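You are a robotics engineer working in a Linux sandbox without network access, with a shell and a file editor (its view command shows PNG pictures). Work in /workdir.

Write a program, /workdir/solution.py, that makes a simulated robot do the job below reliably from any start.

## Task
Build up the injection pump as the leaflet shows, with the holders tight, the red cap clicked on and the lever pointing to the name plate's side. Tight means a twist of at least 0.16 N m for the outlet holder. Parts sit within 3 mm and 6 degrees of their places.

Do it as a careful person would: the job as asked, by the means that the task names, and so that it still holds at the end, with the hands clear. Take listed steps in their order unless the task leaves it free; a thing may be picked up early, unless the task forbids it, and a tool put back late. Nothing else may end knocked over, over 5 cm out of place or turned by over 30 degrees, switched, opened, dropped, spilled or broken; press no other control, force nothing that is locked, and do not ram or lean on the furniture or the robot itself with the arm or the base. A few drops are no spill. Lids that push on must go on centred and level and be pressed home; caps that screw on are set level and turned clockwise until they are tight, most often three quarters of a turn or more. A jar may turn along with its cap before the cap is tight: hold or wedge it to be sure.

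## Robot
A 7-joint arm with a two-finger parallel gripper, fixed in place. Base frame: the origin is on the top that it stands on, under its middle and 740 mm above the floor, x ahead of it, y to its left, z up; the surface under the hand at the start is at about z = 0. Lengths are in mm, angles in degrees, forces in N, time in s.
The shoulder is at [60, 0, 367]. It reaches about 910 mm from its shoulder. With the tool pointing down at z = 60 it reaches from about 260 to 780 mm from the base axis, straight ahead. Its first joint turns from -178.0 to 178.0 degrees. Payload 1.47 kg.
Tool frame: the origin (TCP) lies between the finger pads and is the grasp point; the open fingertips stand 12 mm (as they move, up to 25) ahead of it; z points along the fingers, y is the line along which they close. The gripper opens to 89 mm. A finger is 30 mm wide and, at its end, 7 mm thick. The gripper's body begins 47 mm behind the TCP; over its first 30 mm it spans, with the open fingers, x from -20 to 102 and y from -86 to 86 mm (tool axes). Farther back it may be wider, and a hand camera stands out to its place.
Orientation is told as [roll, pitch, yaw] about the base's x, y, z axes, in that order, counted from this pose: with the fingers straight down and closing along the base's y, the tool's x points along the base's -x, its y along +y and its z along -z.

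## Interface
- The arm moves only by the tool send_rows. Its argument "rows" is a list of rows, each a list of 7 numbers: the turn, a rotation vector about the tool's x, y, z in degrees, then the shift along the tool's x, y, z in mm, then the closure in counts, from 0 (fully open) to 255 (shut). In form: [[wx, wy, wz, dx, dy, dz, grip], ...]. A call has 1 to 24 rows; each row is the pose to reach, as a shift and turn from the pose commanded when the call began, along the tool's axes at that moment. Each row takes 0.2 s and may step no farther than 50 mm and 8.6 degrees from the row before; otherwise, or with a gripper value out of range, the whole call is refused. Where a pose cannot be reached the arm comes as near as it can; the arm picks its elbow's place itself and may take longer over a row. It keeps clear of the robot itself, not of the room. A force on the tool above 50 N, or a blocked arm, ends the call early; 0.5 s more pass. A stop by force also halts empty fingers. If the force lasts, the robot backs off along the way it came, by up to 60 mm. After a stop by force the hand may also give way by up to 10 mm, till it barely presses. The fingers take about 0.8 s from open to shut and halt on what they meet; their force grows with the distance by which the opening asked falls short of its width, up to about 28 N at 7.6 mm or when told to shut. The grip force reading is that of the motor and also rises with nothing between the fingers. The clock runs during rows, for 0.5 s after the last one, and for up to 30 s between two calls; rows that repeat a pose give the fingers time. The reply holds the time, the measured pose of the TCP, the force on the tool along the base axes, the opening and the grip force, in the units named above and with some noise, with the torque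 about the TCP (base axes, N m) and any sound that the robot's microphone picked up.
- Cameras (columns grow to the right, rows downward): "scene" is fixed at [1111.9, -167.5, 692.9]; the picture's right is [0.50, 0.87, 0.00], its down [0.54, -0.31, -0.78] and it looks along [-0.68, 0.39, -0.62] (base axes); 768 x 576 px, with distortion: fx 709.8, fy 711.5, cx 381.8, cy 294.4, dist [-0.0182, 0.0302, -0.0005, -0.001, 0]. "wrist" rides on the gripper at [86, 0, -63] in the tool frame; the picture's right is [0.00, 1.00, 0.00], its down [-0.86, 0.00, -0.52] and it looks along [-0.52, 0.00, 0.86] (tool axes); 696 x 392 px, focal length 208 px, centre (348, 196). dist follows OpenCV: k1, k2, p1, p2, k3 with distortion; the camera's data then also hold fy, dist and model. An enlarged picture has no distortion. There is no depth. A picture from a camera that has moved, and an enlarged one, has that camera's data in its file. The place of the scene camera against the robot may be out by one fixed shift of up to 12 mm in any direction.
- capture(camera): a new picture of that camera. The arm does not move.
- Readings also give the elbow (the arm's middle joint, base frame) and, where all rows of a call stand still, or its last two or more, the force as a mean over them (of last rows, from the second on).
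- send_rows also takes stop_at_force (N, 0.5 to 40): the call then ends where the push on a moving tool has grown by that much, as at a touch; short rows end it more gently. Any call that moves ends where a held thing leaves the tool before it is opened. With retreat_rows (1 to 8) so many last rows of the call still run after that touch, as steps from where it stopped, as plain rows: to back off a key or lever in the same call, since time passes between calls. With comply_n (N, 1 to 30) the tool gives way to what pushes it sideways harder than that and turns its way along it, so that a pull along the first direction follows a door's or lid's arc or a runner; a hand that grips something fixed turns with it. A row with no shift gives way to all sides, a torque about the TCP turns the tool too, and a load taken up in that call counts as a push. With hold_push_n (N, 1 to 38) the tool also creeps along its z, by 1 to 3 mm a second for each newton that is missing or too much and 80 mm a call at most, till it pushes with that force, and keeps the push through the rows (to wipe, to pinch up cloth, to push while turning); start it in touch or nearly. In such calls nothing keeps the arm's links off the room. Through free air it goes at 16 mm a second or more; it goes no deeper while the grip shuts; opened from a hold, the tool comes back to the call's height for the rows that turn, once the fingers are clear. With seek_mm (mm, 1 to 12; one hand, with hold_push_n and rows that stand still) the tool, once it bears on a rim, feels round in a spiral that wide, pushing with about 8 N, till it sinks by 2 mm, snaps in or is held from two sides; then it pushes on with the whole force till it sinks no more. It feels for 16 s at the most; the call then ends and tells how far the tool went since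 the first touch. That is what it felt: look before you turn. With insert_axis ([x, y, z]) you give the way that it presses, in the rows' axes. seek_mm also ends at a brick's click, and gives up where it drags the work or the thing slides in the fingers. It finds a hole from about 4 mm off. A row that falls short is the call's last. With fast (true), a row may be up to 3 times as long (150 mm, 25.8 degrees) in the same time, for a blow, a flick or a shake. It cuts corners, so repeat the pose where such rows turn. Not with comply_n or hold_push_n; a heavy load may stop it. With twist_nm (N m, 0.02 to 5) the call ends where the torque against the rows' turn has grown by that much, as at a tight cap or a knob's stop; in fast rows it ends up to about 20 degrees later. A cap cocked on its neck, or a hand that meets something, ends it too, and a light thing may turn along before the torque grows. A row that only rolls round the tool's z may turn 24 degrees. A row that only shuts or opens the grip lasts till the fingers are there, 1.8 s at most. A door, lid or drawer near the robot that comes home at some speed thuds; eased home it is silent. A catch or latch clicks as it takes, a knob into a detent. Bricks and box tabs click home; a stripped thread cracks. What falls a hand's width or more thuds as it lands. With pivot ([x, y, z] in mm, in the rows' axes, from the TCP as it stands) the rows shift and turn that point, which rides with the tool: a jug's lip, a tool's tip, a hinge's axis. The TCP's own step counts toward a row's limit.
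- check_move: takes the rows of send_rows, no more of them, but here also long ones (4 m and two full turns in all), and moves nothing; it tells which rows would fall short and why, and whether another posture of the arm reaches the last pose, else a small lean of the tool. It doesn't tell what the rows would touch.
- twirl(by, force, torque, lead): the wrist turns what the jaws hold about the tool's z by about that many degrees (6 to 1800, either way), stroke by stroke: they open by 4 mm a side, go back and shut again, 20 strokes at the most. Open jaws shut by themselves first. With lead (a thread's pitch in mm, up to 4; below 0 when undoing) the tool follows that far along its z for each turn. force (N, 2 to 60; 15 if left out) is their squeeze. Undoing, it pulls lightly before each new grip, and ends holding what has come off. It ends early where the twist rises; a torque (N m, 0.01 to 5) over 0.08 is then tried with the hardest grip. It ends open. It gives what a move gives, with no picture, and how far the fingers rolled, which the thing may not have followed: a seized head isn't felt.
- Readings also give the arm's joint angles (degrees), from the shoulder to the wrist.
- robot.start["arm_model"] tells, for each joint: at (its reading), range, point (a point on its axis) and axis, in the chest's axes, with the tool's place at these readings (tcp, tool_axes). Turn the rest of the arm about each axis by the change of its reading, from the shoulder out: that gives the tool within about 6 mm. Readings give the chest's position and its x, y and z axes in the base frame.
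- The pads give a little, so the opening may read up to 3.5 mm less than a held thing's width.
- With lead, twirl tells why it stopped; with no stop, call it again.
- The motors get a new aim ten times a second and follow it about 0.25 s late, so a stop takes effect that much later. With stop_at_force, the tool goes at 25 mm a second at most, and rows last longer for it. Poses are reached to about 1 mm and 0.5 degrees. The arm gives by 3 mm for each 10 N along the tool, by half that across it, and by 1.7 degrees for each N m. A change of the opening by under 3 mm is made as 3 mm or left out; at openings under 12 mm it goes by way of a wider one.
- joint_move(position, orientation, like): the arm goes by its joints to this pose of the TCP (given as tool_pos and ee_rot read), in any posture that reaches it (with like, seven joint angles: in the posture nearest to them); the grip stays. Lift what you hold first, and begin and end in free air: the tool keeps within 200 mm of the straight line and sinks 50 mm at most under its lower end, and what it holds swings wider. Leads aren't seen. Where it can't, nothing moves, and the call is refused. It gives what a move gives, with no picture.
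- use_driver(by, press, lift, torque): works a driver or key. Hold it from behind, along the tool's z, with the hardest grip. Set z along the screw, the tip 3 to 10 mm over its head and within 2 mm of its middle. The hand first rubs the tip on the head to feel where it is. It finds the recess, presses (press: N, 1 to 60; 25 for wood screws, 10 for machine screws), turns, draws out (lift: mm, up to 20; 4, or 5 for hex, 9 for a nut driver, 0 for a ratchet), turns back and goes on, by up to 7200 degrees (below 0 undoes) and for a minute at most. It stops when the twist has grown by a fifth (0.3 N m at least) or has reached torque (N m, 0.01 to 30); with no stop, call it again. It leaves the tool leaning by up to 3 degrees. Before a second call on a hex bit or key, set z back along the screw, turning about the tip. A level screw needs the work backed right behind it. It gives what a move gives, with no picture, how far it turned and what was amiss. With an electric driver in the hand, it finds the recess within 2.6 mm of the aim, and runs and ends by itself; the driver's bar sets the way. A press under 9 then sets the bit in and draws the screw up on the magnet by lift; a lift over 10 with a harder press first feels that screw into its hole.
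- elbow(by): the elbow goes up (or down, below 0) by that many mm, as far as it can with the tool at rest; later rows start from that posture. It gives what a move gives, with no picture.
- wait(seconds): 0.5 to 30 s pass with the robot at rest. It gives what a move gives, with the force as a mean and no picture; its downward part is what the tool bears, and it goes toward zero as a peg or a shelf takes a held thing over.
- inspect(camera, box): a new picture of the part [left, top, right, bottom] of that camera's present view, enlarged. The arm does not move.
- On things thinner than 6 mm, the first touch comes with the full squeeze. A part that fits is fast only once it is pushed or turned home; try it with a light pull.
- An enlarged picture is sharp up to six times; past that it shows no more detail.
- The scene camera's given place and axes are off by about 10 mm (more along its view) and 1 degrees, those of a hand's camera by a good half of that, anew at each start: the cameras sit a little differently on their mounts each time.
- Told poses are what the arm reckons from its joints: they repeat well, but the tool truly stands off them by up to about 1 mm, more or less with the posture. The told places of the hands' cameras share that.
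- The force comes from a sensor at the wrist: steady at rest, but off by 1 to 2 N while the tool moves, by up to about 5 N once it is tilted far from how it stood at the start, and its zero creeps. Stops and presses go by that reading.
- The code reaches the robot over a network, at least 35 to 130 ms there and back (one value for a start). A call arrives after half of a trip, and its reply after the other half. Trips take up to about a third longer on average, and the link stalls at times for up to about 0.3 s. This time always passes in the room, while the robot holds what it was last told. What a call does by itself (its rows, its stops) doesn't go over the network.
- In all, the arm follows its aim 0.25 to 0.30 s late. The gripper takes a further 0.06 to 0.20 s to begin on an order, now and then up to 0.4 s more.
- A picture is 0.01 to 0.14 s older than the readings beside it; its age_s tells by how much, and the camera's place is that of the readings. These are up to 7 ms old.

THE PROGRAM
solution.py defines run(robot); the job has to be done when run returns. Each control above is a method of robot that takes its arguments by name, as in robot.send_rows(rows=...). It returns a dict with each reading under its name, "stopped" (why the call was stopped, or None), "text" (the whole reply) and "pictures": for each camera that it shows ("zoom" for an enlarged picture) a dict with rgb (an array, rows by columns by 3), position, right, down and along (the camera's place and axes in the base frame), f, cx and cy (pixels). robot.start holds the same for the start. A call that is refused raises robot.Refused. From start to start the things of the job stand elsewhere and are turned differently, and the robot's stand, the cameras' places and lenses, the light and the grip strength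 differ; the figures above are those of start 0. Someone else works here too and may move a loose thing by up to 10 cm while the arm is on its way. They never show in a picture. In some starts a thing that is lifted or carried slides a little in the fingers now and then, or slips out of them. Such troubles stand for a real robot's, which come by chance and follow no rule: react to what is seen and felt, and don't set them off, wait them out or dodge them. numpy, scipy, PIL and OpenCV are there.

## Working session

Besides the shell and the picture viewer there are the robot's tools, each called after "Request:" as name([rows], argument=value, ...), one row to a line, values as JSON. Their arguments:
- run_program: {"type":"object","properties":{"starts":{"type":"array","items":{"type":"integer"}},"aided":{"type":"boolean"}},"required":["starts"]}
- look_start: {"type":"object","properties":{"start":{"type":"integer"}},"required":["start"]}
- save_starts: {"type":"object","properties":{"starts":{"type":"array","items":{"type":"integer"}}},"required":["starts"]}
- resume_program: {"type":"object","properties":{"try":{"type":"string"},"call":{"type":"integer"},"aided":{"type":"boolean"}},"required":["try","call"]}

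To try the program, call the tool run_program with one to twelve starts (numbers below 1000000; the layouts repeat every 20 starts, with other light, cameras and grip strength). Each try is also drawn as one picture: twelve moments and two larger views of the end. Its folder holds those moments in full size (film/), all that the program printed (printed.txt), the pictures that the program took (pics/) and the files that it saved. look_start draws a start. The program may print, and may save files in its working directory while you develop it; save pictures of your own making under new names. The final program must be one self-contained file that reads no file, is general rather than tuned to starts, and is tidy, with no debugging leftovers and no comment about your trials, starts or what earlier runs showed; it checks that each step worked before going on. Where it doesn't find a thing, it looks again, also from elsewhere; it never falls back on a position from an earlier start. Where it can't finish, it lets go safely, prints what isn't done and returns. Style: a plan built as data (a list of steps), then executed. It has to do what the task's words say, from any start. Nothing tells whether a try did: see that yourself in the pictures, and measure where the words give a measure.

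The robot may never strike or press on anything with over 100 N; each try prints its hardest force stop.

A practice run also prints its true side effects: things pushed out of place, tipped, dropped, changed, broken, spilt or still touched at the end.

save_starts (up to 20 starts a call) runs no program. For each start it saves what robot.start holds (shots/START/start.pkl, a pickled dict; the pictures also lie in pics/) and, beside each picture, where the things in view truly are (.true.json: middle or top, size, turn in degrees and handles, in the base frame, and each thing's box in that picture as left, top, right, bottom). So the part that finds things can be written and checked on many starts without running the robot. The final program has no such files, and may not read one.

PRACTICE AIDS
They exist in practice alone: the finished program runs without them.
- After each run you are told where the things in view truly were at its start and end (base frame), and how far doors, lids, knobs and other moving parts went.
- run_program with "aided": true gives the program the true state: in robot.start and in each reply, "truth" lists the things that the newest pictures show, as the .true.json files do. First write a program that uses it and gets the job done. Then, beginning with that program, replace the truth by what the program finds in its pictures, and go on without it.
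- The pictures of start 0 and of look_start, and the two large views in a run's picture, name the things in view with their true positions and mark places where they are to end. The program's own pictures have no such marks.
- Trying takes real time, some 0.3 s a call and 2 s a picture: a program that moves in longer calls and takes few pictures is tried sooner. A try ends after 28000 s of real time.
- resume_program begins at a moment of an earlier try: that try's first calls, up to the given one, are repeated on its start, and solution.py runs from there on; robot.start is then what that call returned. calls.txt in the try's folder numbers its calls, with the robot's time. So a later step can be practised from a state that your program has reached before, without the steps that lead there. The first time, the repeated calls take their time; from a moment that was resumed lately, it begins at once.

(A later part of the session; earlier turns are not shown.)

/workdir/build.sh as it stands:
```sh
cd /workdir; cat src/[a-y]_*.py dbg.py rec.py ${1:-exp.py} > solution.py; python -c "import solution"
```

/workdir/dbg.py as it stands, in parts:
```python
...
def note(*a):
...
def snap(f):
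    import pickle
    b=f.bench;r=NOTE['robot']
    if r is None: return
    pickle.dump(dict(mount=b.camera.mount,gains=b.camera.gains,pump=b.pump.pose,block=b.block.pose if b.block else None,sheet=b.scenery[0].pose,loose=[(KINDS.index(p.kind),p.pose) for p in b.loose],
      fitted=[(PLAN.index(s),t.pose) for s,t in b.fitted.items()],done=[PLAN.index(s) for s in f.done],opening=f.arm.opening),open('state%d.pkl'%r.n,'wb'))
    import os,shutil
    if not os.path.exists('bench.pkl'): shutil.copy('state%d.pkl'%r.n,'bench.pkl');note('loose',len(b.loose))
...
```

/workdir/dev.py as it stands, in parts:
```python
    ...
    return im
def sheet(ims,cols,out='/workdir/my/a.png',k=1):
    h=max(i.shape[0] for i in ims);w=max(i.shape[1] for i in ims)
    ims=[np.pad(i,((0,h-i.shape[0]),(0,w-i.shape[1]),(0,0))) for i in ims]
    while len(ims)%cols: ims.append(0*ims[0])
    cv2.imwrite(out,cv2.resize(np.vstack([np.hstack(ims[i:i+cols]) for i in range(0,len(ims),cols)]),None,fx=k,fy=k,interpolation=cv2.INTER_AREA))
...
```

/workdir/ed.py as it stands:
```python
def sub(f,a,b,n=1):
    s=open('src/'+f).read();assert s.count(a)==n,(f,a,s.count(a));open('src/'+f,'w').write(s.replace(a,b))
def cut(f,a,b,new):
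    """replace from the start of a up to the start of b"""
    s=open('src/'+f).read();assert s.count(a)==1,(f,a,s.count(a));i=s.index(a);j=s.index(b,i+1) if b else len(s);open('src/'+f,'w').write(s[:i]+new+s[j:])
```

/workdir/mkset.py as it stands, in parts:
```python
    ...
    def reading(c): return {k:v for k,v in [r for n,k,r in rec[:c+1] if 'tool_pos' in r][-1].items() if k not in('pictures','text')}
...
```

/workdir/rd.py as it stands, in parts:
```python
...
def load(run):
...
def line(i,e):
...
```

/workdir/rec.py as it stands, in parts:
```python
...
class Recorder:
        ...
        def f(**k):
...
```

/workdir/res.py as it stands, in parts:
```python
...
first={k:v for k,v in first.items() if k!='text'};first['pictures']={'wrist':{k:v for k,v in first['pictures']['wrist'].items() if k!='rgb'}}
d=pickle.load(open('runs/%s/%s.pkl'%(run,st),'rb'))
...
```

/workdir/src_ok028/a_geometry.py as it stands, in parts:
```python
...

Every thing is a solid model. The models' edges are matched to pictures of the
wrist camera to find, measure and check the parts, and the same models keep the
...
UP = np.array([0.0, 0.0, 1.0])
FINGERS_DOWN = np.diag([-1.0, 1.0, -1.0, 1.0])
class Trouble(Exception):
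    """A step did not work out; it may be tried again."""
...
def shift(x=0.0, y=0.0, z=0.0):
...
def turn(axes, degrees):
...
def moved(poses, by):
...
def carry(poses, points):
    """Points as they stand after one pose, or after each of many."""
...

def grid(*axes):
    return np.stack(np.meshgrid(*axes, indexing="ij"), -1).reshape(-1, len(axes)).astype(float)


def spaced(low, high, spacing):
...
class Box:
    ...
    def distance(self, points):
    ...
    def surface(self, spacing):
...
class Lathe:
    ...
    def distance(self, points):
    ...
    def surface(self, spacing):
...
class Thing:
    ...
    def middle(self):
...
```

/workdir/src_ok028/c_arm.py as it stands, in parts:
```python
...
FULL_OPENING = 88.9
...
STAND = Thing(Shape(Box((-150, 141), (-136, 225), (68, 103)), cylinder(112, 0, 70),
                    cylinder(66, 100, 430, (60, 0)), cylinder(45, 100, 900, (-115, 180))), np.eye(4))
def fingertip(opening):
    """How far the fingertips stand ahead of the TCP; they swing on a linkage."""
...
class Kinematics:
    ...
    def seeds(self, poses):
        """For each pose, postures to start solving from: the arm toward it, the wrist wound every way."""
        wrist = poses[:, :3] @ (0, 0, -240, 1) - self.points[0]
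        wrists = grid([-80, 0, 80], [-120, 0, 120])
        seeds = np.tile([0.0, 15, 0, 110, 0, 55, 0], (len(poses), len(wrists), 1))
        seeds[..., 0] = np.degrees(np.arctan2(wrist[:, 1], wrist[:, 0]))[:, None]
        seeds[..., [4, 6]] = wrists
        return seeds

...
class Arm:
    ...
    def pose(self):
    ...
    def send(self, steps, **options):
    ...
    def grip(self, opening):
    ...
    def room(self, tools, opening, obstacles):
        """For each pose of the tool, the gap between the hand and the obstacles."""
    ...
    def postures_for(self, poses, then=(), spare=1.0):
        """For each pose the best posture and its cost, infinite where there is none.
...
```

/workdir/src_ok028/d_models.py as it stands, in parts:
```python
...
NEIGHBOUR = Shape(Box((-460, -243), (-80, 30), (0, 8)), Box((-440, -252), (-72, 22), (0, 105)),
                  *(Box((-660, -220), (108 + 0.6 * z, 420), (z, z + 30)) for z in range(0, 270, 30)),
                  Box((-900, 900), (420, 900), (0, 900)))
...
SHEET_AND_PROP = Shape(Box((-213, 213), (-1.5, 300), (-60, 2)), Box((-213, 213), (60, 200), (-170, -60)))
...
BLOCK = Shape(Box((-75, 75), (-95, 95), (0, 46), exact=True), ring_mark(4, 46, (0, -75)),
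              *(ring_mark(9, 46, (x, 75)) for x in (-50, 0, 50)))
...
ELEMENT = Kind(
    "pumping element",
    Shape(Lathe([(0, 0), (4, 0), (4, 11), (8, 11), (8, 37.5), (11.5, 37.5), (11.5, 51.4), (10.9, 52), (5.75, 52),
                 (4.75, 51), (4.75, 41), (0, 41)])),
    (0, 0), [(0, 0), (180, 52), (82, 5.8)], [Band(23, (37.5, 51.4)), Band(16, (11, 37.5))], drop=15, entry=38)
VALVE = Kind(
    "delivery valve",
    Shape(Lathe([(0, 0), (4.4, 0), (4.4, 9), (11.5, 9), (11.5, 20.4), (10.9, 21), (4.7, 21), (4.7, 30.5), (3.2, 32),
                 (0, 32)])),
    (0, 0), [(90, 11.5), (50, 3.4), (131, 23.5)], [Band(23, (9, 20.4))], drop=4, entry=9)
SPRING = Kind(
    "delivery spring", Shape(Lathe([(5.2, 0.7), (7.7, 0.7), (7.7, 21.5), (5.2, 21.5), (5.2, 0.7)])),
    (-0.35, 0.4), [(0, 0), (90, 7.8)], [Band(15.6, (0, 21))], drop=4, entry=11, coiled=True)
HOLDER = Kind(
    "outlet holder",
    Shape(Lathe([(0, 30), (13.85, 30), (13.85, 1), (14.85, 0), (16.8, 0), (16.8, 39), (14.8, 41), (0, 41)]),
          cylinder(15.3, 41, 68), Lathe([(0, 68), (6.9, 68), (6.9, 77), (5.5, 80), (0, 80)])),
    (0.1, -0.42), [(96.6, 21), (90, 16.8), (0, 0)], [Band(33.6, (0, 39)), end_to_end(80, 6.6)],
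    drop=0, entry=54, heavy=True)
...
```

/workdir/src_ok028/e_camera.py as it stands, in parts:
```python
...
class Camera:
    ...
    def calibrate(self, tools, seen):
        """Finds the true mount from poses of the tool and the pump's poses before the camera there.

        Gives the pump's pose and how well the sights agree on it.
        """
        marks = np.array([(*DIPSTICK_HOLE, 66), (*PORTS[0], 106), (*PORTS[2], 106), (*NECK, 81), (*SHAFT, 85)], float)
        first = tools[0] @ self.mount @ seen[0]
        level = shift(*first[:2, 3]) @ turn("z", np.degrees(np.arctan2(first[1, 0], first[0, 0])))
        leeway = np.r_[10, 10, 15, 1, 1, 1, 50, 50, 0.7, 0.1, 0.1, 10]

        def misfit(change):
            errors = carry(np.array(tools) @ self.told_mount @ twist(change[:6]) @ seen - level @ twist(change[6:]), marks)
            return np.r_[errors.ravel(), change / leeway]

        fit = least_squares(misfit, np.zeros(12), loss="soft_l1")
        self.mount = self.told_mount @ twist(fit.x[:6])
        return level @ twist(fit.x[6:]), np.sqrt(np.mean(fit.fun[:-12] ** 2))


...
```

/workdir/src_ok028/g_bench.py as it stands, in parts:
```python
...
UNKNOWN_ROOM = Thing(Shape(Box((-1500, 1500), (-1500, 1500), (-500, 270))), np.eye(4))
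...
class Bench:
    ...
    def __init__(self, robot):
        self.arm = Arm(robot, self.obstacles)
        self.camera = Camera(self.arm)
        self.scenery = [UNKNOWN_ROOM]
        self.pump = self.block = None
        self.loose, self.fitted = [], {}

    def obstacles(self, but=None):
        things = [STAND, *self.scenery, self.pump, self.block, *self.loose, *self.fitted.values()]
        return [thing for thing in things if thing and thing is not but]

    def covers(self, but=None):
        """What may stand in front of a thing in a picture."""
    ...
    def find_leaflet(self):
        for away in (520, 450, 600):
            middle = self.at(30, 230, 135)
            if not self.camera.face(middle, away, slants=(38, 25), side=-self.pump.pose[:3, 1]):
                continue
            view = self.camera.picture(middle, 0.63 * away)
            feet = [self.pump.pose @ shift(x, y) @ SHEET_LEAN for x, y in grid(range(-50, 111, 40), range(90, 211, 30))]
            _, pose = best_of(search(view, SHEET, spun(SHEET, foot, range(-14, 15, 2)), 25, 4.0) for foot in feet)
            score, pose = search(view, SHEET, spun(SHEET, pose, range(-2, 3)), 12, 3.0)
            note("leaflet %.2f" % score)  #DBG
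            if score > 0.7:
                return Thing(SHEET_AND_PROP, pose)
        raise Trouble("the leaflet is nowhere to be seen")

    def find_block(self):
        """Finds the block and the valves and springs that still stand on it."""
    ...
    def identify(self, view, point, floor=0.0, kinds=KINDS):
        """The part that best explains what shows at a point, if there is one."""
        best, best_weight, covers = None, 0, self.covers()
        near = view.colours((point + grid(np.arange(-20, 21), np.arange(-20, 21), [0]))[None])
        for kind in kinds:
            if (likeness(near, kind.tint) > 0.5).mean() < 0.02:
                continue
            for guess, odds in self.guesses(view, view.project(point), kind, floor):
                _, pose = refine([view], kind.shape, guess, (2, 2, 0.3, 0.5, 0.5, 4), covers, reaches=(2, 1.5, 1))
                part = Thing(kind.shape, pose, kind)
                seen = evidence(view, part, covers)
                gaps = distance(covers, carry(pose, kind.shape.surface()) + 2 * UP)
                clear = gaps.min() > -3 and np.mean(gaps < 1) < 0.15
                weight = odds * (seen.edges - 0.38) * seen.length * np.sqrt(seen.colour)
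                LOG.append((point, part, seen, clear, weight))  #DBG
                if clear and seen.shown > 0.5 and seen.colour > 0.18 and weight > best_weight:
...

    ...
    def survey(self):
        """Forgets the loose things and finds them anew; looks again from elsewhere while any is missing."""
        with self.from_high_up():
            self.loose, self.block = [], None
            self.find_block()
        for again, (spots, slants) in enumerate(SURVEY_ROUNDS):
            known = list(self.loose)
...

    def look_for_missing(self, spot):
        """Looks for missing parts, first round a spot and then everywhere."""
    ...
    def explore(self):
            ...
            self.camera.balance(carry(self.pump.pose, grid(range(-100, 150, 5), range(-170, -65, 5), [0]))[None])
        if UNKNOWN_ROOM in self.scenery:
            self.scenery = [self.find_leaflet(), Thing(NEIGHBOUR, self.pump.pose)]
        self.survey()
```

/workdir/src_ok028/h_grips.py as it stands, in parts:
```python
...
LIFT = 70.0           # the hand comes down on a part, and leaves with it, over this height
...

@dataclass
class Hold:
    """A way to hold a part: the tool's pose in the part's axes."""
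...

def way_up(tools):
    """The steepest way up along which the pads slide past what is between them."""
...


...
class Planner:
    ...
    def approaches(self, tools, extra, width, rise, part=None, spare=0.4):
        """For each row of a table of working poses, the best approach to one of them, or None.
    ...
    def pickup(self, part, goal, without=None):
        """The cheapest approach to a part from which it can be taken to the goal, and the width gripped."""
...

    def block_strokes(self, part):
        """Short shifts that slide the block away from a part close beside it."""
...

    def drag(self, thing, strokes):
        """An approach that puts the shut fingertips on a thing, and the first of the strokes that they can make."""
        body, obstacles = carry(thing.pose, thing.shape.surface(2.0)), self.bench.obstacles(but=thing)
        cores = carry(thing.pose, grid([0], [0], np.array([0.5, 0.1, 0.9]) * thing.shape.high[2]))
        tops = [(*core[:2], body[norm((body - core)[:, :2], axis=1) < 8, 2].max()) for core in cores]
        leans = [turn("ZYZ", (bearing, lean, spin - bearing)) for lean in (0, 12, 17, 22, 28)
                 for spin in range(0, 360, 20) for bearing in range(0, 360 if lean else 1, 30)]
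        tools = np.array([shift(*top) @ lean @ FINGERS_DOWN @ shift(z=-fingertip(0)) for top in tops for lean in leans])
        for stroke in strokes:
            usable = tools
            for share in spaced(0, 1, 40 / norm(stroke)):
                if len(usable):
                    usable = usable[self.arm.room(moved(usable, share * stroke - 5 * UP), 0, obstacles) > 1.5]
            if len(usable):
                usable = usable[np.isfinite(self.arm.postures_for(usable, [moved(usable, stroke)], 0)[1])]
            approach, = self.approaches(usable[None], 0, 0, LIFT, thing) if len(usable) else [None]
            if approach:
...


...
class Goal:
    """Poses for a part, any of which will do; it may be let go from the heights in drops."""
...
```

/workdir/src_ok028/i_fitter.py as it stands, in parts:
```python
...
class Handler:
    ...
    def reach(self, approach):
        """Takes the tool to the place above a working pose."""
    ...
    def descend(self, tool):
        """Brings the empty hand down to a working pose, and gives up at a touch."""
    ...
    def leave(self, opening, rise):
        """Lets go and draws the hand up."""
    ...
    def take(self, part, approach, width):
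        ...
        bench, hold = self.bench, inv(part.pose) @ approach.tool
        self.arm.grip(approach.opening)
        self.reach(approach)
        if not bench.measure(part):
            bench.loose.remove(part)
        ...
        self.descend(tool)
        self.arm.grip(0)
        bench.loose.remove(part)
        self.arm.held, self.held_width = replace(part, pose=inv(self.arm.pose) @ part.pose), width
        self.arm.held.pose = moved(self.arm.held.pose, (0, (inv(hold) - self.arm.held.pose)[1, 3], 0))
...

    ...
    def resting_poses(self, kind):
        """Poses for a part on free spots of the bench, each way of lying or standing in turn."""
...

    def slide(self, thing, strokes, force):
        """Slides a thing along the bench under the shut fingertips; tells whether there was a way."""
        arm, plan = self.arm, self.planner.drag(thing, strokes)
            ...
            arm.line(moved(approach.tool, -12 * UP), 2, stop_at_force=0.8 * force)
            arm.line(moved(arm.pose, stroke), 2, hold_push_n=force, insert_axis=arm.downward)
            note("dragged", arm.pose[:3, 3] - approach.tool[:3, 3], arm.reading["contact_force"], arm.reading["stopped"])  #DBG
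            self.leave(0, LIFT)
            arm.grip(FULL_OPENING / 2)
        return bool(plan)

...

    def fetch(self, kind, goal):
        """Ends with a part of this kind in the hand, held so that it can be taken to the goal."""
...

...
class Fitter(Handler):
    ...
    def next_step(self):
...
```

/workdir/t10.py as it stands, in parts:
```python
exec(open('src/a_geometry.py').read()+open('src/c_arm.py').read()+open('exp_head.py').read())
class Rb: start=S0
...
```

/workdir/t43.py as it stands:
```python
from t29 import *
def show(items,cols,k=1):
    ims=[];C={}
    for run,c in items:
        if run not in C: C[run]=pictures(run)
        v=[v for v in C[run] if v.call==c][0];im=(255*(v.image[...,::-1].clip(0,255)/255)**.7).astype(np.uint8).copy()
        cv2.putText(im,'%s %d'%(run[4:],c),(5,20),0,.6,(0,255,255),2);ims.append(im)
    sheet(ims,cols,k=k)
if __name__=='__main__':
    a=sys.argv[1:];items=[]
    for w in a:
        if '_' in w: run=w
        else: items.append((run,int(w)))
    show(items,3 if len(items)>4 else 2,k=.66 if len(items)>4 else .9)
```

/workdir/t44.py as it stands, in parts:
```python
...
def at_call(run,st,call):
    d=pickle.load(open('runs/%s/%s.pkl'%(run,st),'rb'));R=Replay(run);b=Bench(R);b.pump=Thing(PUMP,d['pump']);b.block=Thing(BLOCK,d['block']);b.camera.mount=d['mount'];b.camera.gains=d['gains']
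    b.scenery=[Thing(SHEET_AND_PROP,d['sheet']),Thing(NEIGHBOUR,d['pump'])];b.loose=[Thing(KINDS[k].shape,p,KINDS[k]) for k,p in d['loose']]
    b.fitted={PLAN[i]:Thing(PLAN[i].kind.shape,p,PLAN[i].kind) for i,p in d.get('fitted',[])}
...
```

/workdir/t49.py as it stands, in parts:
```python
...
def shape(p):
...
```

```bash
cd /workdir && for s in 202 204 211 214; do echo == $s; grep -n -B5 -A3 "TROUBLE" runs/028_start$s/log.txt | cut -c1-170; grep "examine" runs/028_start$s/log.txt | tail -2; done
```

```text
== 202
159- 464 seated 0.76 [ 0.28  0.34 -7.05  0.37 -0.27  0.  ] e 0.58 c 0.84 slant 25
160- 464 == lever t=1084
161- 464 take lever [337. 208.   8.] direct cost 3.9 tilt 0/0 w22
162- 469 measure 0.80 [ 0.41 -0.31  0.14 -0.22  0.4   0.3 ]
163- 474 grip 22 0.0 [-0.34 -0.21  0.75 -0.48 -0.23  0.01]
164: 474 TROUBLE the part is not in the hand
165- 482 examine lever [241. 202.   8.] 0 -> ('lever', '0', array([-0.6, -1.1,  0.1]))
166- 482 == lever t=1114
167- 482 take lever [240. 201.   8.] direct cost 4.0 tilt 0/0 w22
 482 examine lever [241. 202.   8.] 0 -> ('lever', '0', array([-0.6, -1.1,  0.1]))
 608 examine dipstick [763. 271.   8.] 93 -> ('dipstick', '94', array([ 0.3,  0.5, -0. ]))
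== 204
37- 153 seated 0.87 [-0.07 -0.03 -0.29 -0.07  0.05  0.  ] e 0.78 c 0.80 slant 24
38- 153 == pumping element 3 t=260
39- 153 take pumping element [636. 517.  26.] direct cost 4.9 tilt 30/30 w23
40- 157 measure 0.88 [ 0.12  0.45 -0.43  0.17 -0.04  3.99]
41- 164 grip 23 22.9 [ 0.17 -0.42 -0.23  0.07  0.01  0.08]
42: 165 TROUBLE the part is not in the hand
43- 173 examine pumping element [638. 518.  26.] 0 -> ('pumping element', '0', array([-1.3, -1. , -0. ]))
44- 173 == pumping element 3 t=302
45- 173 take pumping element [637. 517.  26.] direct cost 4.7 tilt 30/30 w23
 104 examine outlet holder [259. 196.  16.] 96 -> ('outlet holder', '96', array([-0.7, -0.1,  0. ]))
 173 examine pumping element [638. 518.  26.] 0 -> ('pumping element', '0', array([-1.3, -1. , -0. ]))
== 211
27- 126 seated 0.91 [-0.26  0.38  0.26 -0.04  0.26  0.  ] e 0.80 c 0.73 slant 24
28- 126 == pumping element 2 t=203
29- 126 take pumping element [203. 166.  26.] direct cost 3.5 tilt 15/15 w23
30- 130 measure 0.84 [-0.28 -0.94 -0.01  0.21  0.31  1.95]
31- 137 grip 23 22.9 [ 0.34 -0.13 -0.08 -0.21  0.13 -0.1 ]
32: 138 TROUBLE the part is not in the hand
33- 146 examine pumping element [234. 165.   9.] 82 -> ('pumping element', '82', array([ 0.4, -1.4, -0. ]))
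34- 146 == pumping element 2 t=236
35- 146 take pumping element [234. 164.   9.] direct cost 6.0 tilt 52/30 w23
--
156- 478 lower  [-0.1   0.23  0.07] [1.1, 0.1, -0.4]
157- 480 take outlet holder [407. 144.  16.] direct cost 6.7 tilt 37/60 w34
158- 486 measure 0.47 [ 1.54  6.73  0.36  2.95 -0.44  0.36]
159- 495 grip 33.6 33.7 [ 0.53  0.07  0.12  0.22 -0.36  0.22]
160- 496 bring 2.0 tilt 60 [ 21.  30.   3. 109.  43.  86.  32.]
161: 497 TROUBLE the arm was stopped on its way: the held thing left the tool; the commanded pose is now the measured one
162- 505 examine red cap [274. 222.   9.] 0 -> ('red cap', '0', array([-0.1, -1.4, -0. ]))
163- 508 examine outlet holder [272. 148.  16.] 96 -> ('outlet holder', '96', array([ 0.1, -0.7,  0.1]))
164- 508 == outlet holder 3 t=1079
 505 examine red cap [274. 222.   9.] 0 -> ('red cap', '0', array([-0.1, -1.4, -0. ]))
 508 examine outlet holder [272. 148.  16.] 96 -> ('outlet holder', '96', array([ 0.1, -0.7,  0.1]))
== 214
164- 477 seated 0.91 [-0.3   0.11  0.68 -0.1   2.31  0.51] e 0.67 c 0.73 slant 28
165- 477 == red cap t=1116
166- 477 take red cap [437. 211.   9.] direct cost 2.9 tilt 0/0 w29
167- 481 measure 0.99 [ 0.28  0.75 -0.19  0.15 -0.27  1.98]
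168- 487 grip 29 0.0 [-0.07 -0.23  0.33 -0.39 -0.12  0.22]
169: 487 TROUBLE the part is not in the hand
170- 495 examine red cap [515. 160.   9.] 0 -> ('red cap', '0', array([ 0.3, -0.5, -0. ]))
171- 495 == red cap t=1147
172- 495 take red cap [516. 159.   9.] direct cost 2.9 tilt 0/0 w29
 103 examine outlet holder [318. 153.  16.] 96 -> ('outlet holder', '96', array([-1.5,  0.6, -0. ]))
 495 examine red cap [515. 160.   9.] 0 -> ('red cap', '0', array([ 0.3, -0.5, -0. ]))
```

```bash
cd /workdir && python - <<'E'
from ed import *
sub('i_fitter.py','''            arm.line(moved(arm.pose, stroke), 2, hold_push_n=force, insert_axis=arm.downward)
''','''            arm.send([np.zeros(6)] * 8, hold_push_n=force, insert_axis=arm.downward)
            note("pushing", arm.pose[:3, 3] - approach.tool[:3, 3], arm.reading["contact_force"])  #DBG
            arm.line(moved(arm.pose, stroke), 2, stop_at_force=force + 10)
''')
E
cat > body2.py <<'E'
    step=f.next_step();kind, seat = step.kind, b.pump.pose @ step.seat
    f.fetch(kind,Goal([seat], sorted({0, kind.drop / 2, kind.drop}), kind.entry + 22))
    print(open('log.txt').read())
E
python res.py 028_start205 state449 body2.py
```

```text
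(no output)
```

Request:
resume_program(try="028_start205", call=449)

```text
start 205: the program crashed; ended at 1333 s after 188 calls; force stops 0; side effects: none; picture: runs/029_start205/film.png
truly, at the start (base frame, mm): pumping element middle [806.0, 289.0, 26.0], turned 149.0 degrees; delivery valve middle [640.0, 277.0, 53.0], turned 1.0 degrees; delivery spring middle [641.0, 227.0, 57.0], turned 1.0 degrees; pumping element middle [568.0, -32.0, 26.0], turned -48.0 degrees; delivery valve middle [690.0, 278.0, 53.0], turned 1.0 degrees; delivery spring middle [691.0, 228.0, 57.0], turned 1.0 degrees; pumping element middle [495.0, 175.0, 26.0], turned -179.0 degrees; delivery valve middle [740.0, 279.0, 53.0], turned 1.0 degrees; delivery spring middle [741.0, 229.0, 57.0], turned 1.0 degrees; dipstick middle [471.0, 86.0, 8.0], turned -67.0 degrees; speed lever middle [553.0, 214.0, 8.0], turned -39.0 degrees; outlet holder middle [419.0, 105.0, 17.0], turned -68.0 degrees; outlet holder middle [478.0, 46.0, 17.0], turned 168.0 degrees; outlet holder middle [458.0, 354.0, 17.0], turned 124.0 degrees; breather cap middle [619.0, 95.0, 10.0], turned 38.0 degrees
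truly, at the end (base frame, mm): pumping element middle [448.0, 275.0, 95.0], turned -77.0 degrees; delivery valve middle [448.0, 275.0, 128.0], turned 136.0 degrees; delivery spring middle [448.0, 276.0, 144.0], turned -8.0 degrees; dipstick middle [471.0, 86.0, 8.0], turned -67.0 degrees; speed lever middle [553.0, 214.0, 8.0], turned -39.0 degrees; outlet holder middle [390.0, 275.0, 133.0], turned -75.0 degrees; outlet holder middle [332.0, 275.0, 133.0], turned -82.0 degrees; outlet holder middle [355.0, 397.0, 17.0], turned -98.0 degrees; breather cap middle [619.0, 95.0, 10.0], turned 38.0 degrees; leaflet middle [510.0, 506.0, 133.0], turned -1.0 degrees; pump parts block middle [691.0, 253.0, 27.0], turned 1.0 degrees; alternator middle [475.0, 822.0, 197.0], turned -160.0 degrees
Traceback (most recent call last):
  File "solution.py", line 1973, in run
    f.fetch(kind,Goal([seat], sorted({0, kind.drop / 2, kind.drop}), kind.entry + 22))
    ~~~~~~~^^^^^^^^^^^^^^^^^^^^^^^^^^^^^^^^^^^^^^^^^^^^^^^^^^^^^^^^^^^^^^^^^^^^^^^^^^^
  File "solution.py", line 1702, in fetch
    raise Trouble(f"no {kind.name} is to be seen")
<run_path>.Trouble: no outlet holder is to be seen
```

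```bash
cd /workdir; cut -c1-220 runs/029_start205/log.txt; python rd.py 029_start205 | cut -c1-250; ls runs/029_start205/ runs/029_start205/film
```

```text
   1 drag outlet holder [458. 355.  16.] [-207.   34.    0.] [ 4.42  2.55 41.63] [-0.18 -0.1  -0.98]
  13 pushing [3.79 5.81 0.79] [-4.4, 0.8, 13.5]
  14 dragged [-204.51   35.41   -6.11] [-0.6, -0.2, 0.9] None
  23 examine outlet holder [408. 386.  16.] 96 -> ('outlet holder', '96', array([ 0.8, -0.4,  0.1]))
  23 drag outlet holder [409. 386.  16.] [159. -21.   0.] [31.54 -4.16 45.55] [ 0.  0. -1.]
  35 pushing [ 1.89  7.26 -4.17] [-3.9, 0.0, 13.9]
  36 dragged [159.49 -18.44 -13.47] [-0.6, -0.5, 0.4] None
  45 examine outlet holder [421. 373.  16.] 96 -> ('outlet holder', '96', array([ 0.3,  0.2, -0.1]))
  45 drag outlet holder [422. 373.  16.] [-160.    8.    0.] [33.74 -9.78 45.15] [-0.18 -0.1  -0.98]
  51 pushing [ 3.86  6.77 -3.63] [-2.7, 0.8, 13.7]
  52 dragged [-158.74   10.47  -10.83] [-0.9, -0.6, 0.3] None
  62 block 1.41 0.83
 101 examine red cap [619.  96.   9.] 0 -> ('red cap', '0', array([ 0. ,  0.1, -0.1]))
 104 examine lever [553. 216.   8.] 0 -> ('lever', '0', array([ 0.4,  0.3, -0.1]))
 107 examine dipstick [470.  87.   8.] 94 -> ('dipstick', '94', array([ 0.9,  0.2, -0.1]))
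12 send_rows {'stop_at_force': 11.200000000000001} pos[465.2, 359.2, 58.9] F[-0.3, -0.3, 1.5] w0.0 stopped in row 10: the force on the tool changed by as much as was asked; the commanded pose now lies on the r 
34 send_rows {'stop_at_force': 11.200000000000001} pos[441.7, 384.9, 57.7] F[-0.6, -0.6, 1.5] w0.0 stopped in row 12: the force on the tool changed by as much as was asked; the commanded pose now lies on the r 
50 send_rows {'stop_at_force': 11.200000000000001} pos[457.4, 366.4, 58.4] F[-0.5, -0.3, 1.7] w0.0 stopped in row 12: the force on the tool changed by as much as was asked; the commanded pose now lies on the r 
runs/029_start205/:
bench.pkl
calls.txt
film
film.png
log.txt
pics
printed.txt
record.pkl
solution.py

runs/029_start205/film:
00_0s.png
01_36s.png
02_87s.png
03_127s.png
04_191s.png
05_287s.png
06_354s.png
07_488s.png
08_740s.png
09_971s.png
10_1166s.png
11_1333s.png
```

```bash
cd /workdir && sh build.sh && cat > t56.py <<'E'
from t44 import *
f,b,a=at_call('028_start205','state449',449)
part=[p for p in b.loose if p.kind is HOLDER][0];full=dict(b.fitted)
print(carry(inv(b.pump.pose),part.middle[None]),part.pose[:3,2])
for name,keep in (('empty',()),('elements',(ELEMENT,)),('valves',(ELEMENT,VALVE)),('springs',(ELEMENT,VALVE,SPRING))):
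    b.fitted={s:t for s,t in full.items() if s.kind in keep};t0=time.time()
    stop=Goal(list(f.resting_poses(HOLDER))[:8]);pk=f.planner.pickup(part,stop)
    print(name,pk and (pk[0].cost,pk[1],pk[0].tool.round(2)),time.time()-t0)
E
OMP_NUM_THREADS=1 python t56.py 2>&1 | cut -c1-250; python t43.py 029_start205 20 23 42 45 58 2>&1 | tail -1;  grep -n "inspect" runs/029_start205/calls.txt | head -12 | cut -c1-100
```

```text
[[68.16 79.09 16.61]] [-0.98  0.16 -0.1 ]
empty (np.float64(18.895396177198325), 80.4, array([[ -0.1 ,  -0.99,  -0.03, 457.61],
       [ -0.93,   0.1 ,  -0.34, 355.22],
       [  0.34,  -0.  ,  -0.94,  28.78],
       [  0.  ,   0.  ,   0.  ,   1.  ]])) 2.1975009441375732
elements (np.float64(25.08509714075337), 80.4, array([[ -0.17,  -0.98,  -0.09, 456.9 ],
       [ -0.89,   0.19,  -0.41, 350.41],
       [  0.42,   0.01,  -0.91,  33.03],
       [  0.  ,   0.  ,   0.  ,   1.  ]])) 2.4007961750030518
valves None 2.238898277282715
springs None 2.3293821811676025
4:4 4.3 s inspect
7:7 7.9 s inspect
8:8 10.2 s inspect
9:9 10.3 s inspect
10:10 10.4 s inspect
14:14 17.5 s inspect
15:15 19.8 s inspect
16:16 19.9 s inspect
17:17 20.0 s inspect
20:20 24.8 s inspect
21:21 24.8 s inspect
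22:22 24.9 s inspect
```

```bash
cd /workdir && python - <<'E'
from rd import *
import cv2
r=load('029_start205')
idx=[i for i,e in enumerate(r) if e[0]=='inspect'];print(idx)
ims=[]
for i in [j for j in idx if j>52][:1]+[20,23,42,45]:
    if r[i][0]!='inspect': continue
    im=cv2.imdecode(r[i][2]['pictures']['zoom']['rgb'],1)[...,::-1].copy();im=cv2.resize(im,(620,350));cv2.putText(im,str(i),(5,20),0,.6,(0,255,255),2);ims.append(im)
ims.append(cv2.resize(cv2.imread('runs/029_start205/film/11_1333s.png'),(620,350)))
while len(ims)%2: ims.append(0*ims[0])
cv2.imwrite('my/a.png',np.vstack([np.hstack(ims[i:i+2]) for i in range(0,len(ims),2)]))
E
```

```text
[20, 23, 42, 45, 58, 61, 62, 65, 68, 71, 74, 77, 80, 83, 86, 89, 92, 95, 98, 101, 104, 107, 112, 116, 119, 122, 125, 128, 131, 134, 137, 140, 143, 146, 149, 152, 155, 158, 161, 164, 167, 170, 173, 176, 179, 182, 185, 188]
```

View /workdir/my/a.png

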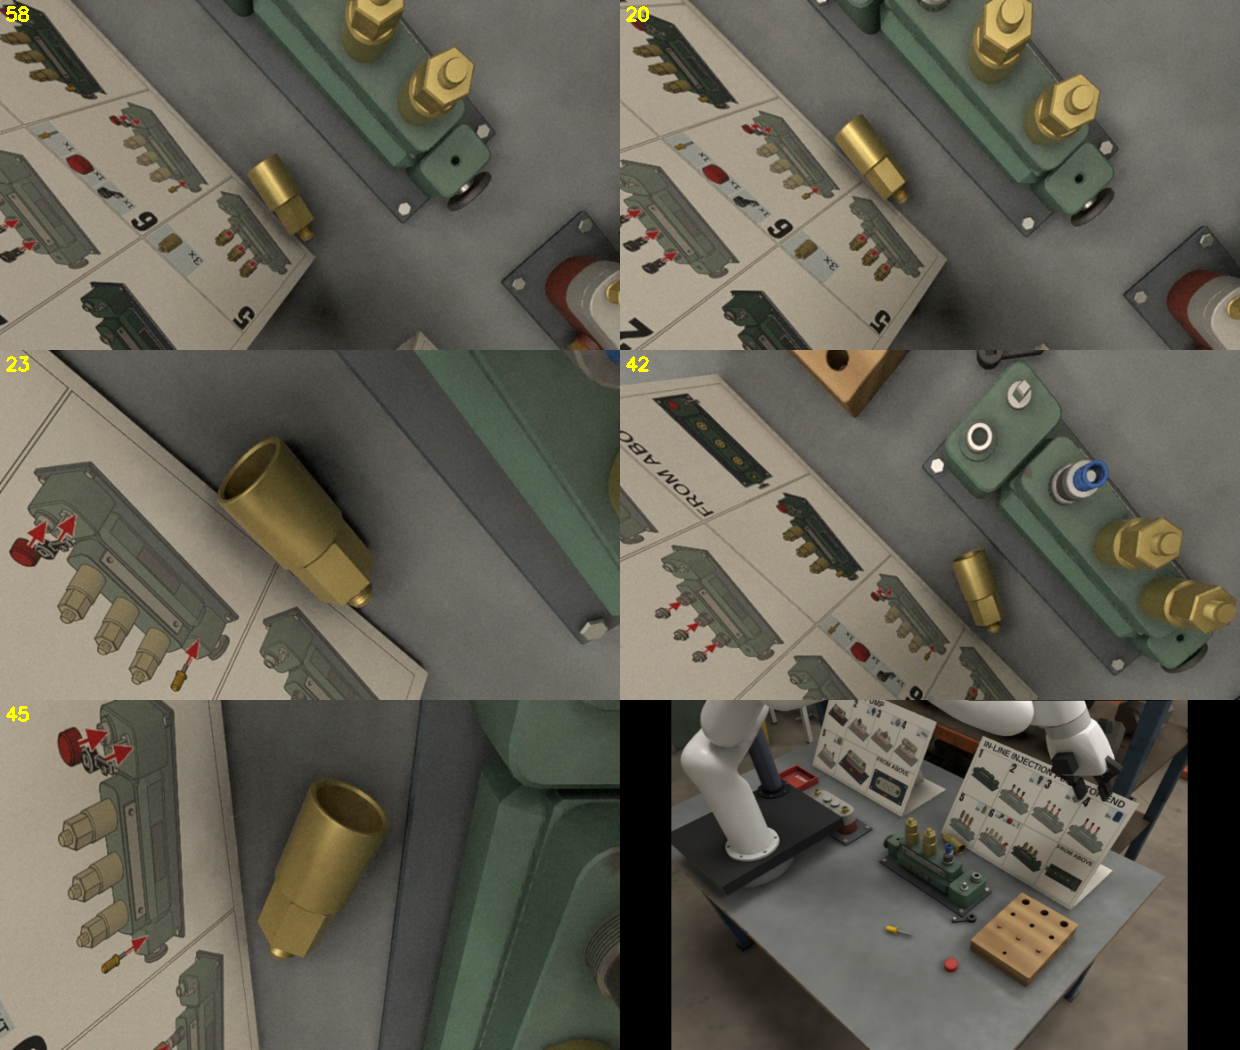

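```bash
cd /workdir && python - <<'E'
from ed import *
cut('h_grips.py','    def drag(self, thing, strokes):','@dataclass\nclass Goal','''    def drag(self, thing, strokes):
        """An approach that puts the fingertips on a thing, and the first of the strokes that they can make."""
        obstacles, (tools, opening) = self.bench.obstacles(but=thing), on_top_of(thing)
        for stroke in strokes:
            usable = tools
            for share in spaced(0, 1, 40 / norm(stroke)):
                if len(usable):
                    usable = usable[self.arm.room(moved(usable, share * stroke - 5 * UP), opening, obstacles) > 1.5]
            if len(usable):
                usable = usable[np.isfinite(self.arm.postures_for(usable, [moved(usable, stroke)], 0)[1])]
            approach, = self.approaches(usable[None], 0, opening, LIFT, thing) if len(usable) else [None]
            if approach:
                return replace(approach, opening=opening), stroke


''')
sub('h_grips.py','''def way_up(tools):''','''def on_top_of(thing):
    """Poses of the tool with the fingertips on a thing, and the opening; they straddle a part that could roll."""
    axis = thing.pose[:3, 2]
    if abs(axis[2]) < 0.9:
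        band = thing.kind.bands[0]
        centre, above, opening = thing.pose[:3] @ (0, 0, np.mean(band.span), 1), 0.42 * band.width, round(0.55 * band.width)
        spins = np.degrees(np.arctan2(axis[1], axis[0])) + np.array([0, 180])
    else:
        centre, above, opening = thing.pose[:3, 3] * (1, 1, 0), 0, 0
        centre[2], spins = carry(thing.pose, thing.shape.corners)[:, 2].max(), range(0, 360, 20)
    leans = np.array([turn("ZYZ", (bearing, lean, spin - bearing)) for lean in (0, 7, 12, 17, 22, 28)
                      for spin in spins for bearing in range(0, 360 if lean else 1, 30)])
    return shift(*centre) @ leans @ FINGERS_DOWN @ shift(z=-fingertip(opening) - above), opening


def way_up(tools):''')
sub('i_fitter.py','''under the shut fingertips; tells whether there was a way''','''under the fingertips; tells whether there was a way''')
sub('i_fitter.py','''            arm.grip(0)
            self.reach(approach)
            self.descend(moved(approach.tool, 10 * UP))''','''            arm.grip(approach.opening)
            self.reach(approach)
            self.descend(moved(approach.tool, 10 * UP))''')
sub('i_fitter.py','''            self.leave(0, LIFT)
''','''            self.leave(approach.opening, LIFT)
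''')
# leaflet as its own thing, found again with every survey
sub('g_bench.py','''        self.pump = self.block = None
''','''        self.pump = self.block = self.leaflet = None
''')
sub('g_bench.py','''[STAND, *self.scenery, self.pump, self.block,''','''[STAND, *self.scenery, self.pump, self.block, self.leaflet,''')
sub('g_bench.py','''                return Thing(SHEET_AND_PROP, pose)
''','''                self.leaflet = Thing(SHEET_AND_PROP, pose)
                return
''')
sub('g_bench.py','''            self.loose, self.block = [], None
            self.find_block()''','''            self.loose, self.block = [], None
            self.find_leaflet()
            self.find_block()''')
sub('g_bench.py','''        if UNKNOWN_ROOM in self.scenery:
            self.scenery = [self.find_leaflet(), Thing(NEIGHBOUR, self.pump.pose)]
''','''            self.scenery = [Thing(NEIGHBOUR, self.pump.pose)]
''')
sub('g_bench.py','''gaps = distance(covers, carry(pose, kind.shape.surface()) + 2 * UP)''','''gaps = distance(self.covers(but=self.leaflet), carry(pose, kind.shape.surface()) + 2 * UP)''')
import re
for f in ('dbg.py','t44.py'):
    s=open(f).read()
    s=s.replace("sheet=b.scenery[0].pose","sheet=b.leaflet.pose").replace("b.scenery=[Thing(SHEET_AND_PROP,d['sheet']),Thing(NEIGHBOUR,d['pump'])]","b.leaflet=Thing(SHEET_AND_PROP,d['sheet']);b.scenery=[Thing(NEIGHBOUR,d['pump'])]")
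    open(f,'w').write(s)
E
grep -n "scenery" *.py | grep -v "^solution\|^exp2" | cut -c1-80; cat > body2.py <<'E'
    step=f.next_step();kind, seat = step.kind, b.pump.pose @ step.seat
    try: f.fetch(kind,Goal([seat], sorted({0, kind.drop / 2, kind.drop}), kind.entry + 22))
    except Trouble as t: print(t)
    print(''.join(l[:170]+'\n' for l in open('log.txt').read().split('\n')))
E
python res.py 028_start205 state449 body2.py
```

```text
dbg.py:19:    b.leaflet=Thing(SHEET_AND_PROP,d['sheet']);b.scenery=[Thing(NEIGHB
mkset.py:35:            b.scenery=[Thing(SHEET_AND_PROP,d['sheet']),Thing(NEIGHB
t20.py:8:    b.scenery=[Thing(SHEET_AND_PROP,pose),Thing(NEIGHBOUR,P)]
t23.py:5:    b.scenery=[Thing(SHEET_AND_PROP,d['sheet']),Thing(NEIGHBOUR,d['pump
t27.py:4:    b.scenery=[Thing(SHEET_AND_PROP,d['sheet']),Thing(NEIGHBOUR,d['pump
t35.py:3:    b,V=restore(run);S=b.scenery[0];L=[l.split() for l in open('runs/%s
t37.py:6:b=load(5);part=[p for p in b.loose if p.kind is HOLDER and norm(p.middl
t44.py:4:    b.leaflet=Thing(SHEET_AND_PROP,d['sheet']);b.scenery=[Thing(NEIGHBO
t54.py:6:b.block=None;b.loose=[];b.scenery.append(UNKNOWN_ROOM);t0=time.time();t
t55.py:9:    print(d,t[:3,3].round(),[('%s %.0f'%(n,a.room(t[None],0,[o])[0])) f
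t55.py:10:print(b.scenery[0].pose.round(2))
```

Request:
resume_program(try="028_start205", call=449)

```text
start 205: the program ran to its end; ended at 1024 s after 35 calls; force stops 0; side effects: fip holder2 is still touched; picture: runs/030_start205/film.png
truly, at the start (base frame, mm): pumping element middle [806.0, 289.0, 26.0], turned 149.0 degrees; delivery valve middle [640.0, 277.0, 53.0], turned 1.0 degrees; delivery spring middle [641.0, 227.0, 57.0], turned 1.0 degrees; pumping element middle [568.0, -32.0, 26.0], turned -48.0 degrees; delivery valve middle [690.0, 278.0, 53.0], turned 1.0 degrees; delivery spring middle [691.0, 228.0, 57.0], turned 1.0 degrees; pumping element middle [495.0, 175.0, 26.0], turned -179.0 degrees; delivery valve middle [740.0, 279.0, 53.0], turned 1.0 degrees; delivery spring middle [741.0, 229.0, 57.0], turned 1.0 degrees; dipstick middle [471.0, 86.0, 8.0], turned -67.0 degrees; speed lever middle [553.0, 214.0, 8.0], turned -39.0 degrees; outlet holder middle [419.0, 105.0, 17.0], turned -68.0 degrees; outlet holder middle [478.0, 46.0, 17.0], turned 168.0 degrees; outlet holder middle [458.0, 354.0, 17.0], turned 124.0 degrees; breather cap middle [619.0, 95.0, 10.0], turned 38.0 degrees
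truly, at the end (base frame, mm): pumping element middle [448.0, 275.0, 95.0], turned -77.0 degrees; delivery valve middle [448.0, 275.0, 128.0], turned 136.0 degrees; delivery spring middle [448.0, 276.0, 144.0], turned -8.0 degrees; dipstick middle [471.0, 86.0, 8.0], turned -67.0 degrees; speed lever middle [553.0, 214.0, 8.0], turned -39.0 degrees; outlet holder middle [390.0, 275.0, 133.0], turned -75.0 degrees; outlet holder middle [332.0, 275.0, 133.0], turned -82.0 degrees; outlet holder middle [554.0, 359.0, 86.0], turned -106.0 degrees; breather cap middle [619.0, 95.0, 10.0], turned 38.0 degrees; leaflet middle [510.0, 500.0, 133.0], turned 0.0 degrees; pump parts block middle [691.0, 253.0, 27.0], turned 1.0 degrees
   1 drag outlet holder [458. 355.  16.] [110.   2.   0.] [24.23  3.83 40.66] [-0.1  -0.18 -0.98]
  11 pushing [ 0.68  1.44 -2.03] [-4.3, -2.8, 13.8]
  12 dragged [109.58   5.04  -1.93] [-6.8, -0.6, 14.0] None
  22 examine outlet holder [553. 360.  16.] 96 -> ('outlet holder', '97', array([ 1.5, -0.3,  0.1]))
  22 take outlet holder [555. 360.  16.] direct cost 7.7 tilt 7/90 w34
  26 measure 0.53 [ 0.03  0.32  0.32  0.29 -0.46  0.03]
  34 grip 33.6 33.6 [ 0.32  0.25  0.02 -0.09 -0.24  0.12]
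```

```bash
cd /workdir; ls runs/028_start202/state5*; python res.py 028_start202 state549 body2.py
```

```text
runs/028_start202/state505.pkl
runs/028_start202/state549.pkl
```

Request:
resume_program(try="028_start202", call=549)

```text
start 202: the program ran to its end; ended at 1352 s after 62 calls; force stops 0; side effects: none; picture: runs/031_start202/film.png
truly, at the start (base frame, mm): pumping element middle [639.0, 413.0, 26.0], turned -31.0 degrees; delivery valve middle [620.0, 318.0, 53.0], turned -3.0 degrees; delivery spring middle [618.0, 268.0, 57.0], turned -3.0 degrees; pumping element middle [616.0, 89.0, 26.0], turned -78.0 degrees; delivery valve middle [670.0, 316.0, 53.0], turned -3.0 degrees; delivery spring middle [668.0, 266.0, 57.0], turned -3.0 degrees; pumping element middle [442.0, 433.0, 26.0], turned 47.0 degrees; delivery valve middle [720.0, 313.0, 53.0], turned -3.0 degrees; delivery spring middle [718.0, 263.0, 57.0], turned -3.0 degrees; dipstick middle [763.0, 271.0, 8.0], turned -21.0 degrees; speed lever middle [337.0, 209.0, 8.0], turned -156.0 degrees; outlet holder middle [449.0, 131.0, 17.0], turned -142.0 degrees; outlet holder middle [508.0, 140.0, 17.0], turned 40.0 degrees; outlet holder middle [725.0, 114.0, 17.0], turned 169.0 degrees; breather cap middle [552.0, 229.0, 10.0], turned -147.0 degrees; pump nut middle [105.0, 300.0, 90.0], turned 0.0 degrees
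truly, at the end (base frame, mm): dipstick middle [763.0, 271.0, 8.0], turned -21.0 degrees; speed lever middle [519.0, 285.0, 79.0], turned 2.0 degrees; outlet holder middle [332.0, 325.0, 133.0], turned -158.0 degrees; outlet holder middle [390.0, 325.0, 133.0], turned -73.0 degrees; outlet holder middle [448.0, 325.0, 133.0], turned -4.0 degrees; breather cap middle [518.0, 345.0, 81.0], turned 109.0 degrees; pump parts block middle [670.0, 291.0, 27.0], turned -3.0 degrees; leaflet middle [445.0, 576.0, 133.0], turned 4.0 degrees
the dipstick cannot be gripped where it is
   1 drag None [668. 290.  23.] [-36.   2.  -0.] [-5.1  -0.   47.03] [ 0.21 -0.   -0.98]
  11 pushing [2.62 1.72 1.31] [-12.1, -6.1, 25.9]
  12 dragged [-23.08   1.82   1.71] [9.7, -2.2, 16.5] None
  19 leaflet 0.96
  23 block 1.42 0.71
  62 examine dipstick [763. 271.   8.] 94 -> ('dipstick', '94', array([-0.1,  0.7,  0. ]))
```

```bash
cd /workdir && python - <<'E'
from ed import *
cut('h_grips.py','def on_top_of(thing):','def way_up(tools):','''def pointing_at(point, spins, back):
    """Poses of the tool that point down at a point from so far back, upright and leaning every way."""
    leans = np.array([turn("ZYZ", (bearing, lean, spin - bearing)) for lean in (0, 7, 12, 17, 22, 28)
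                      for spin in spins for bearing in range(0, 360 if lean else 1, 30)])
    return shift(*point) @ leans @ FINGERS_DOWN @ shift(z=-back)


''')
cut('h_grips.py','    def block_strokes(self, part):','@dataclass\nclass Goal','''    def sweep(self, thing, tools, opening, strokes):
        """An approach to one of the tool's poses at a thing, and the first of the strokes that it can make from there."""
        obstacles = self.bench.obstacles(but=thing)
        for stroke in strokes:
            usable = tools
            for share in spaced(0, 1, 40 / norm(stroke)):
                if len(usable):
                    usable = usable[self.arm.room(moved(usable, share * stroke - 4 * UP), opening, obstacles) > 1.5]
            if len(usable):
                usable = usable[np.isfinite(self.arm.postures_for(usable, [moved(usable, stroke)], 0)[1])]
            approach, = self.approaches(usable[None], 0, opening, LIFT, thing) if len(usable) else [None]
            if approach:
                return replace(approach, opening=opening), stroke

    def drag(self, part):
        """A sweep that slides a part under the fingertips; they straddle a part that could roll."""
        axis, band = part.pose[:3, 2], part.kind.bands[0]
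        if abs(axis[2]) < 0.9:
            core, opening = part.pose[:3] @ (0, 0, np.mean(band.span), 1), round(0.55 * band.width)
            tools = pointing_at(core, heading(axis) + np.array([0, 180]), fingertip(opening) + 0.42 * band.width)
        else:
            top, opening = (*part.pose[:2, 3], carry(part.pose, part.shape.corners)[:, 2].max()), 0
            tools = pointing_at(top, range(0, 360, 20), fingertip(opening))
        return self.sweep(part, tools, opening, self.strokes(part))

    def push_block(self, part):
        """A sweep that pushes the block a little away from a part close beside it."""
        block = self.bench.block
        place = carry(inv(block.pose), part.middle[None])[0]
        apart = (np.clip(place, BLOCK.low, BLOCK.high) - place)[:2]
        axis = abs(apart).argmax()
        frame = block.pose @ turn("z", 90 * axis + 180 * (apart[axis] < 0))
        way, body = frame[:3, 0], carry(block.pose, BLOCK.surface())
        others = [thing for thing in self.bench.obstacles(but=block)
                  if thing is not part and not (thing.kind and thing.middle[2] > BLOCK.high[2])]
        strokes = [length * way for length in (44, 34) if distance(others, body + length * way).min() > 1]
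        for tip in carry(frame, grid([-BLOCK.high[axis] - 25], (0, -25, 25), (34, 40))) if 1 < norm(apart) < 60 else []:
            sweep = self.sweep(block, pointing_at(tip, heading(way) + np.array([0, 180]), fingertip(0)), 0, strokes)
            if sweep:
                return sweep


''')
sub('a_geometry.py','''def grid(*axes):''','''def heading(vector):
    return np.degrees(np.arctan2(vector[..., 1], vector[..., 0]))


def grid(*axes):''')
sub('c_arm.py','np.degrees(np.arctan2(wrist[:, 1], wrist[:, 0]))[:, None]','heading(wrist)[:, None]')
sub('e_camera.py','np.degrees(np.arctan2(first[1, 0], first[0, 0]))','heading(first[:, 0])')
cut('i_fitter.py','    def slide(self, thing, strokes, force):','    def fetch(self','''    def slide(self, approach, stroke, press=0):
        """Makes a stroke along the bench with the fingertips, which may press on what is under them."""
        arm = self.arm
        note("drag", press, stroke.round(), approach.tool[:3, 3], approach.tool[:3, 2])  #DBG
        self.planner.slid.append(stroke)
        arm.grip(approach.opening)
        self.reach(approach)
        self.descend(moved(approach.tool, (10 if press else 0) * UP))
        if press:
            arm.line(moved(approach.tool, -12 * UP), 2, stop_at_force=0.8 * press)
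            arm.send([np.zeros(6)] * 8, hold_push_n=press, insert_axis=arm.downward)
        arm.line(moved(arm.pose, stroke), 2, stop_at_force=press + 15)
        note("dragged", arm.pose[:3, 3] - approach.tool[:3, 3], arm.reading["contact_force"], arm.reading["stopped"])  #DBG
        self.leave(approach.opening, LIFT)
        arm.grip(FULL_OPENING / 2)

    def make_room(self, parts):
        """Frees one of the parts, which cannot be gripped where they are. The block is moved once at most."""
        for part in parts:
            if not self.block_moved and (sweep := self.planner.push_block(part)):
                self.slide(*sweep)
                self.block_moved = True
                return self.bench.survey()
            if sweep := self.planner.drag(part):
                self.slide(*sweep, press=14 if part.kind.heavy else 6)
                self.bench.loose.remove(part)
                return self.bench.look_for_missing(part.middle + sweep[1] / 2)
        raise Trouble(f"the {parts[0].kind.name} cannot be gripped where it is")

''')
E
python res.py 028_start202 state549 body2.py
```

```text
(no output)
```

Request:
resume_program(try="028_start202", call=549)

```text
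start 202: the program ran to its end; ended at 1376 s after 68 calls; force stops 0; side effects: fip dipstick is still touched; picture: runs/032_start202/film.png
truly, at the start (base frame, mm): pumping element middle [639.0, 413.0, 26.0], turned -31.0 degrees; delivery valve middle [620.0, 318.0, 53.0], turned -3.0 degrees; delivery spring middle [618.0, 268.0, 57.0], turned -3.0 degrees; pumping element middle [616.0, 89.0, 26.0], turned -78.0 degrees; delivery valve middle [670.0, 316.0, 53.0], turned -3.0 degrees; delivery spring middle [668.0, 266.0, 57.0], turned -3.0 degrees; pumping element middle [442.0, 433.0, 26.0], turned 47.0 degrees; delivery valve middle [720.0, 313.0, 53.0], turned -3.0 degrees; delivery spring middle [718.0, 263.0, 57.0], turned -3.0 degrees; dipstick middle [763.0, 271.0, 8.0], turned -21.0 degrees; speed lever middle [337.0, 209.0, 8.0], turned -156.0 degrees; outlet holder middle [449.0, 131.0, 17.0], turned -142.0 degrees; outlet holder middle [508.0, 140.0, 17.0], turned 40.0 degrees; outlet holder middle [725.0, 114.0, 17.0], turned 169.0 degrees; breather cap middle [552.0, 229.0, 10.0], turned -147.0 degrees; pump nut middle [105.0, 300.0, 90.0], turned 0.0 degrees
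truly, at the end (base frame, mm): dipstick middle [763.0, 271.0, 78.0], turned -22.0 degrees; outlet holder middle [332.0, 325.0, 133.0], turned -158.0 degrees; outlet holder middle [390.0, 325.0, 133.0], turned -73.0 degrees; outlet holder middle [448.0, 325.0, 133.0], turned -4.0 degrees; pump parts block middle [633.0, 293.0, 27.0], turned -4.0 degrees; leaflet middle [445.0, 576.0, 133.0], turned 4.0 degrees
   1 drag 0 [-44.   2.  -0.] [762.03 281.77  57.55] [ 0.25  0.15 -0.96]
   7 dragged [-40.93   1.03   3.35] [3.9, -0.9, 1.8] None
  14 leaflet 0.96
  18 block 1.41 0.74
  57 examine dipstick [763. 272.   8.] 94 -> ('dipstick', '94', array([ 0.1,  0.1, -0. ]))
  57 take dipstick [763. 272.   8.] direct cost 11.1 tilt 19/75 w13
  62 measure 0.89 [-0.3  -0.52  0.71 -0.21 -0.06 -0.01]
  67 grip 13 12.7 [ 0.17 -0.04  0.06  0.05 -0.02 -0.15]
```

```bash
cd /workdir && sh build.sh
```

```text
(no output)
```

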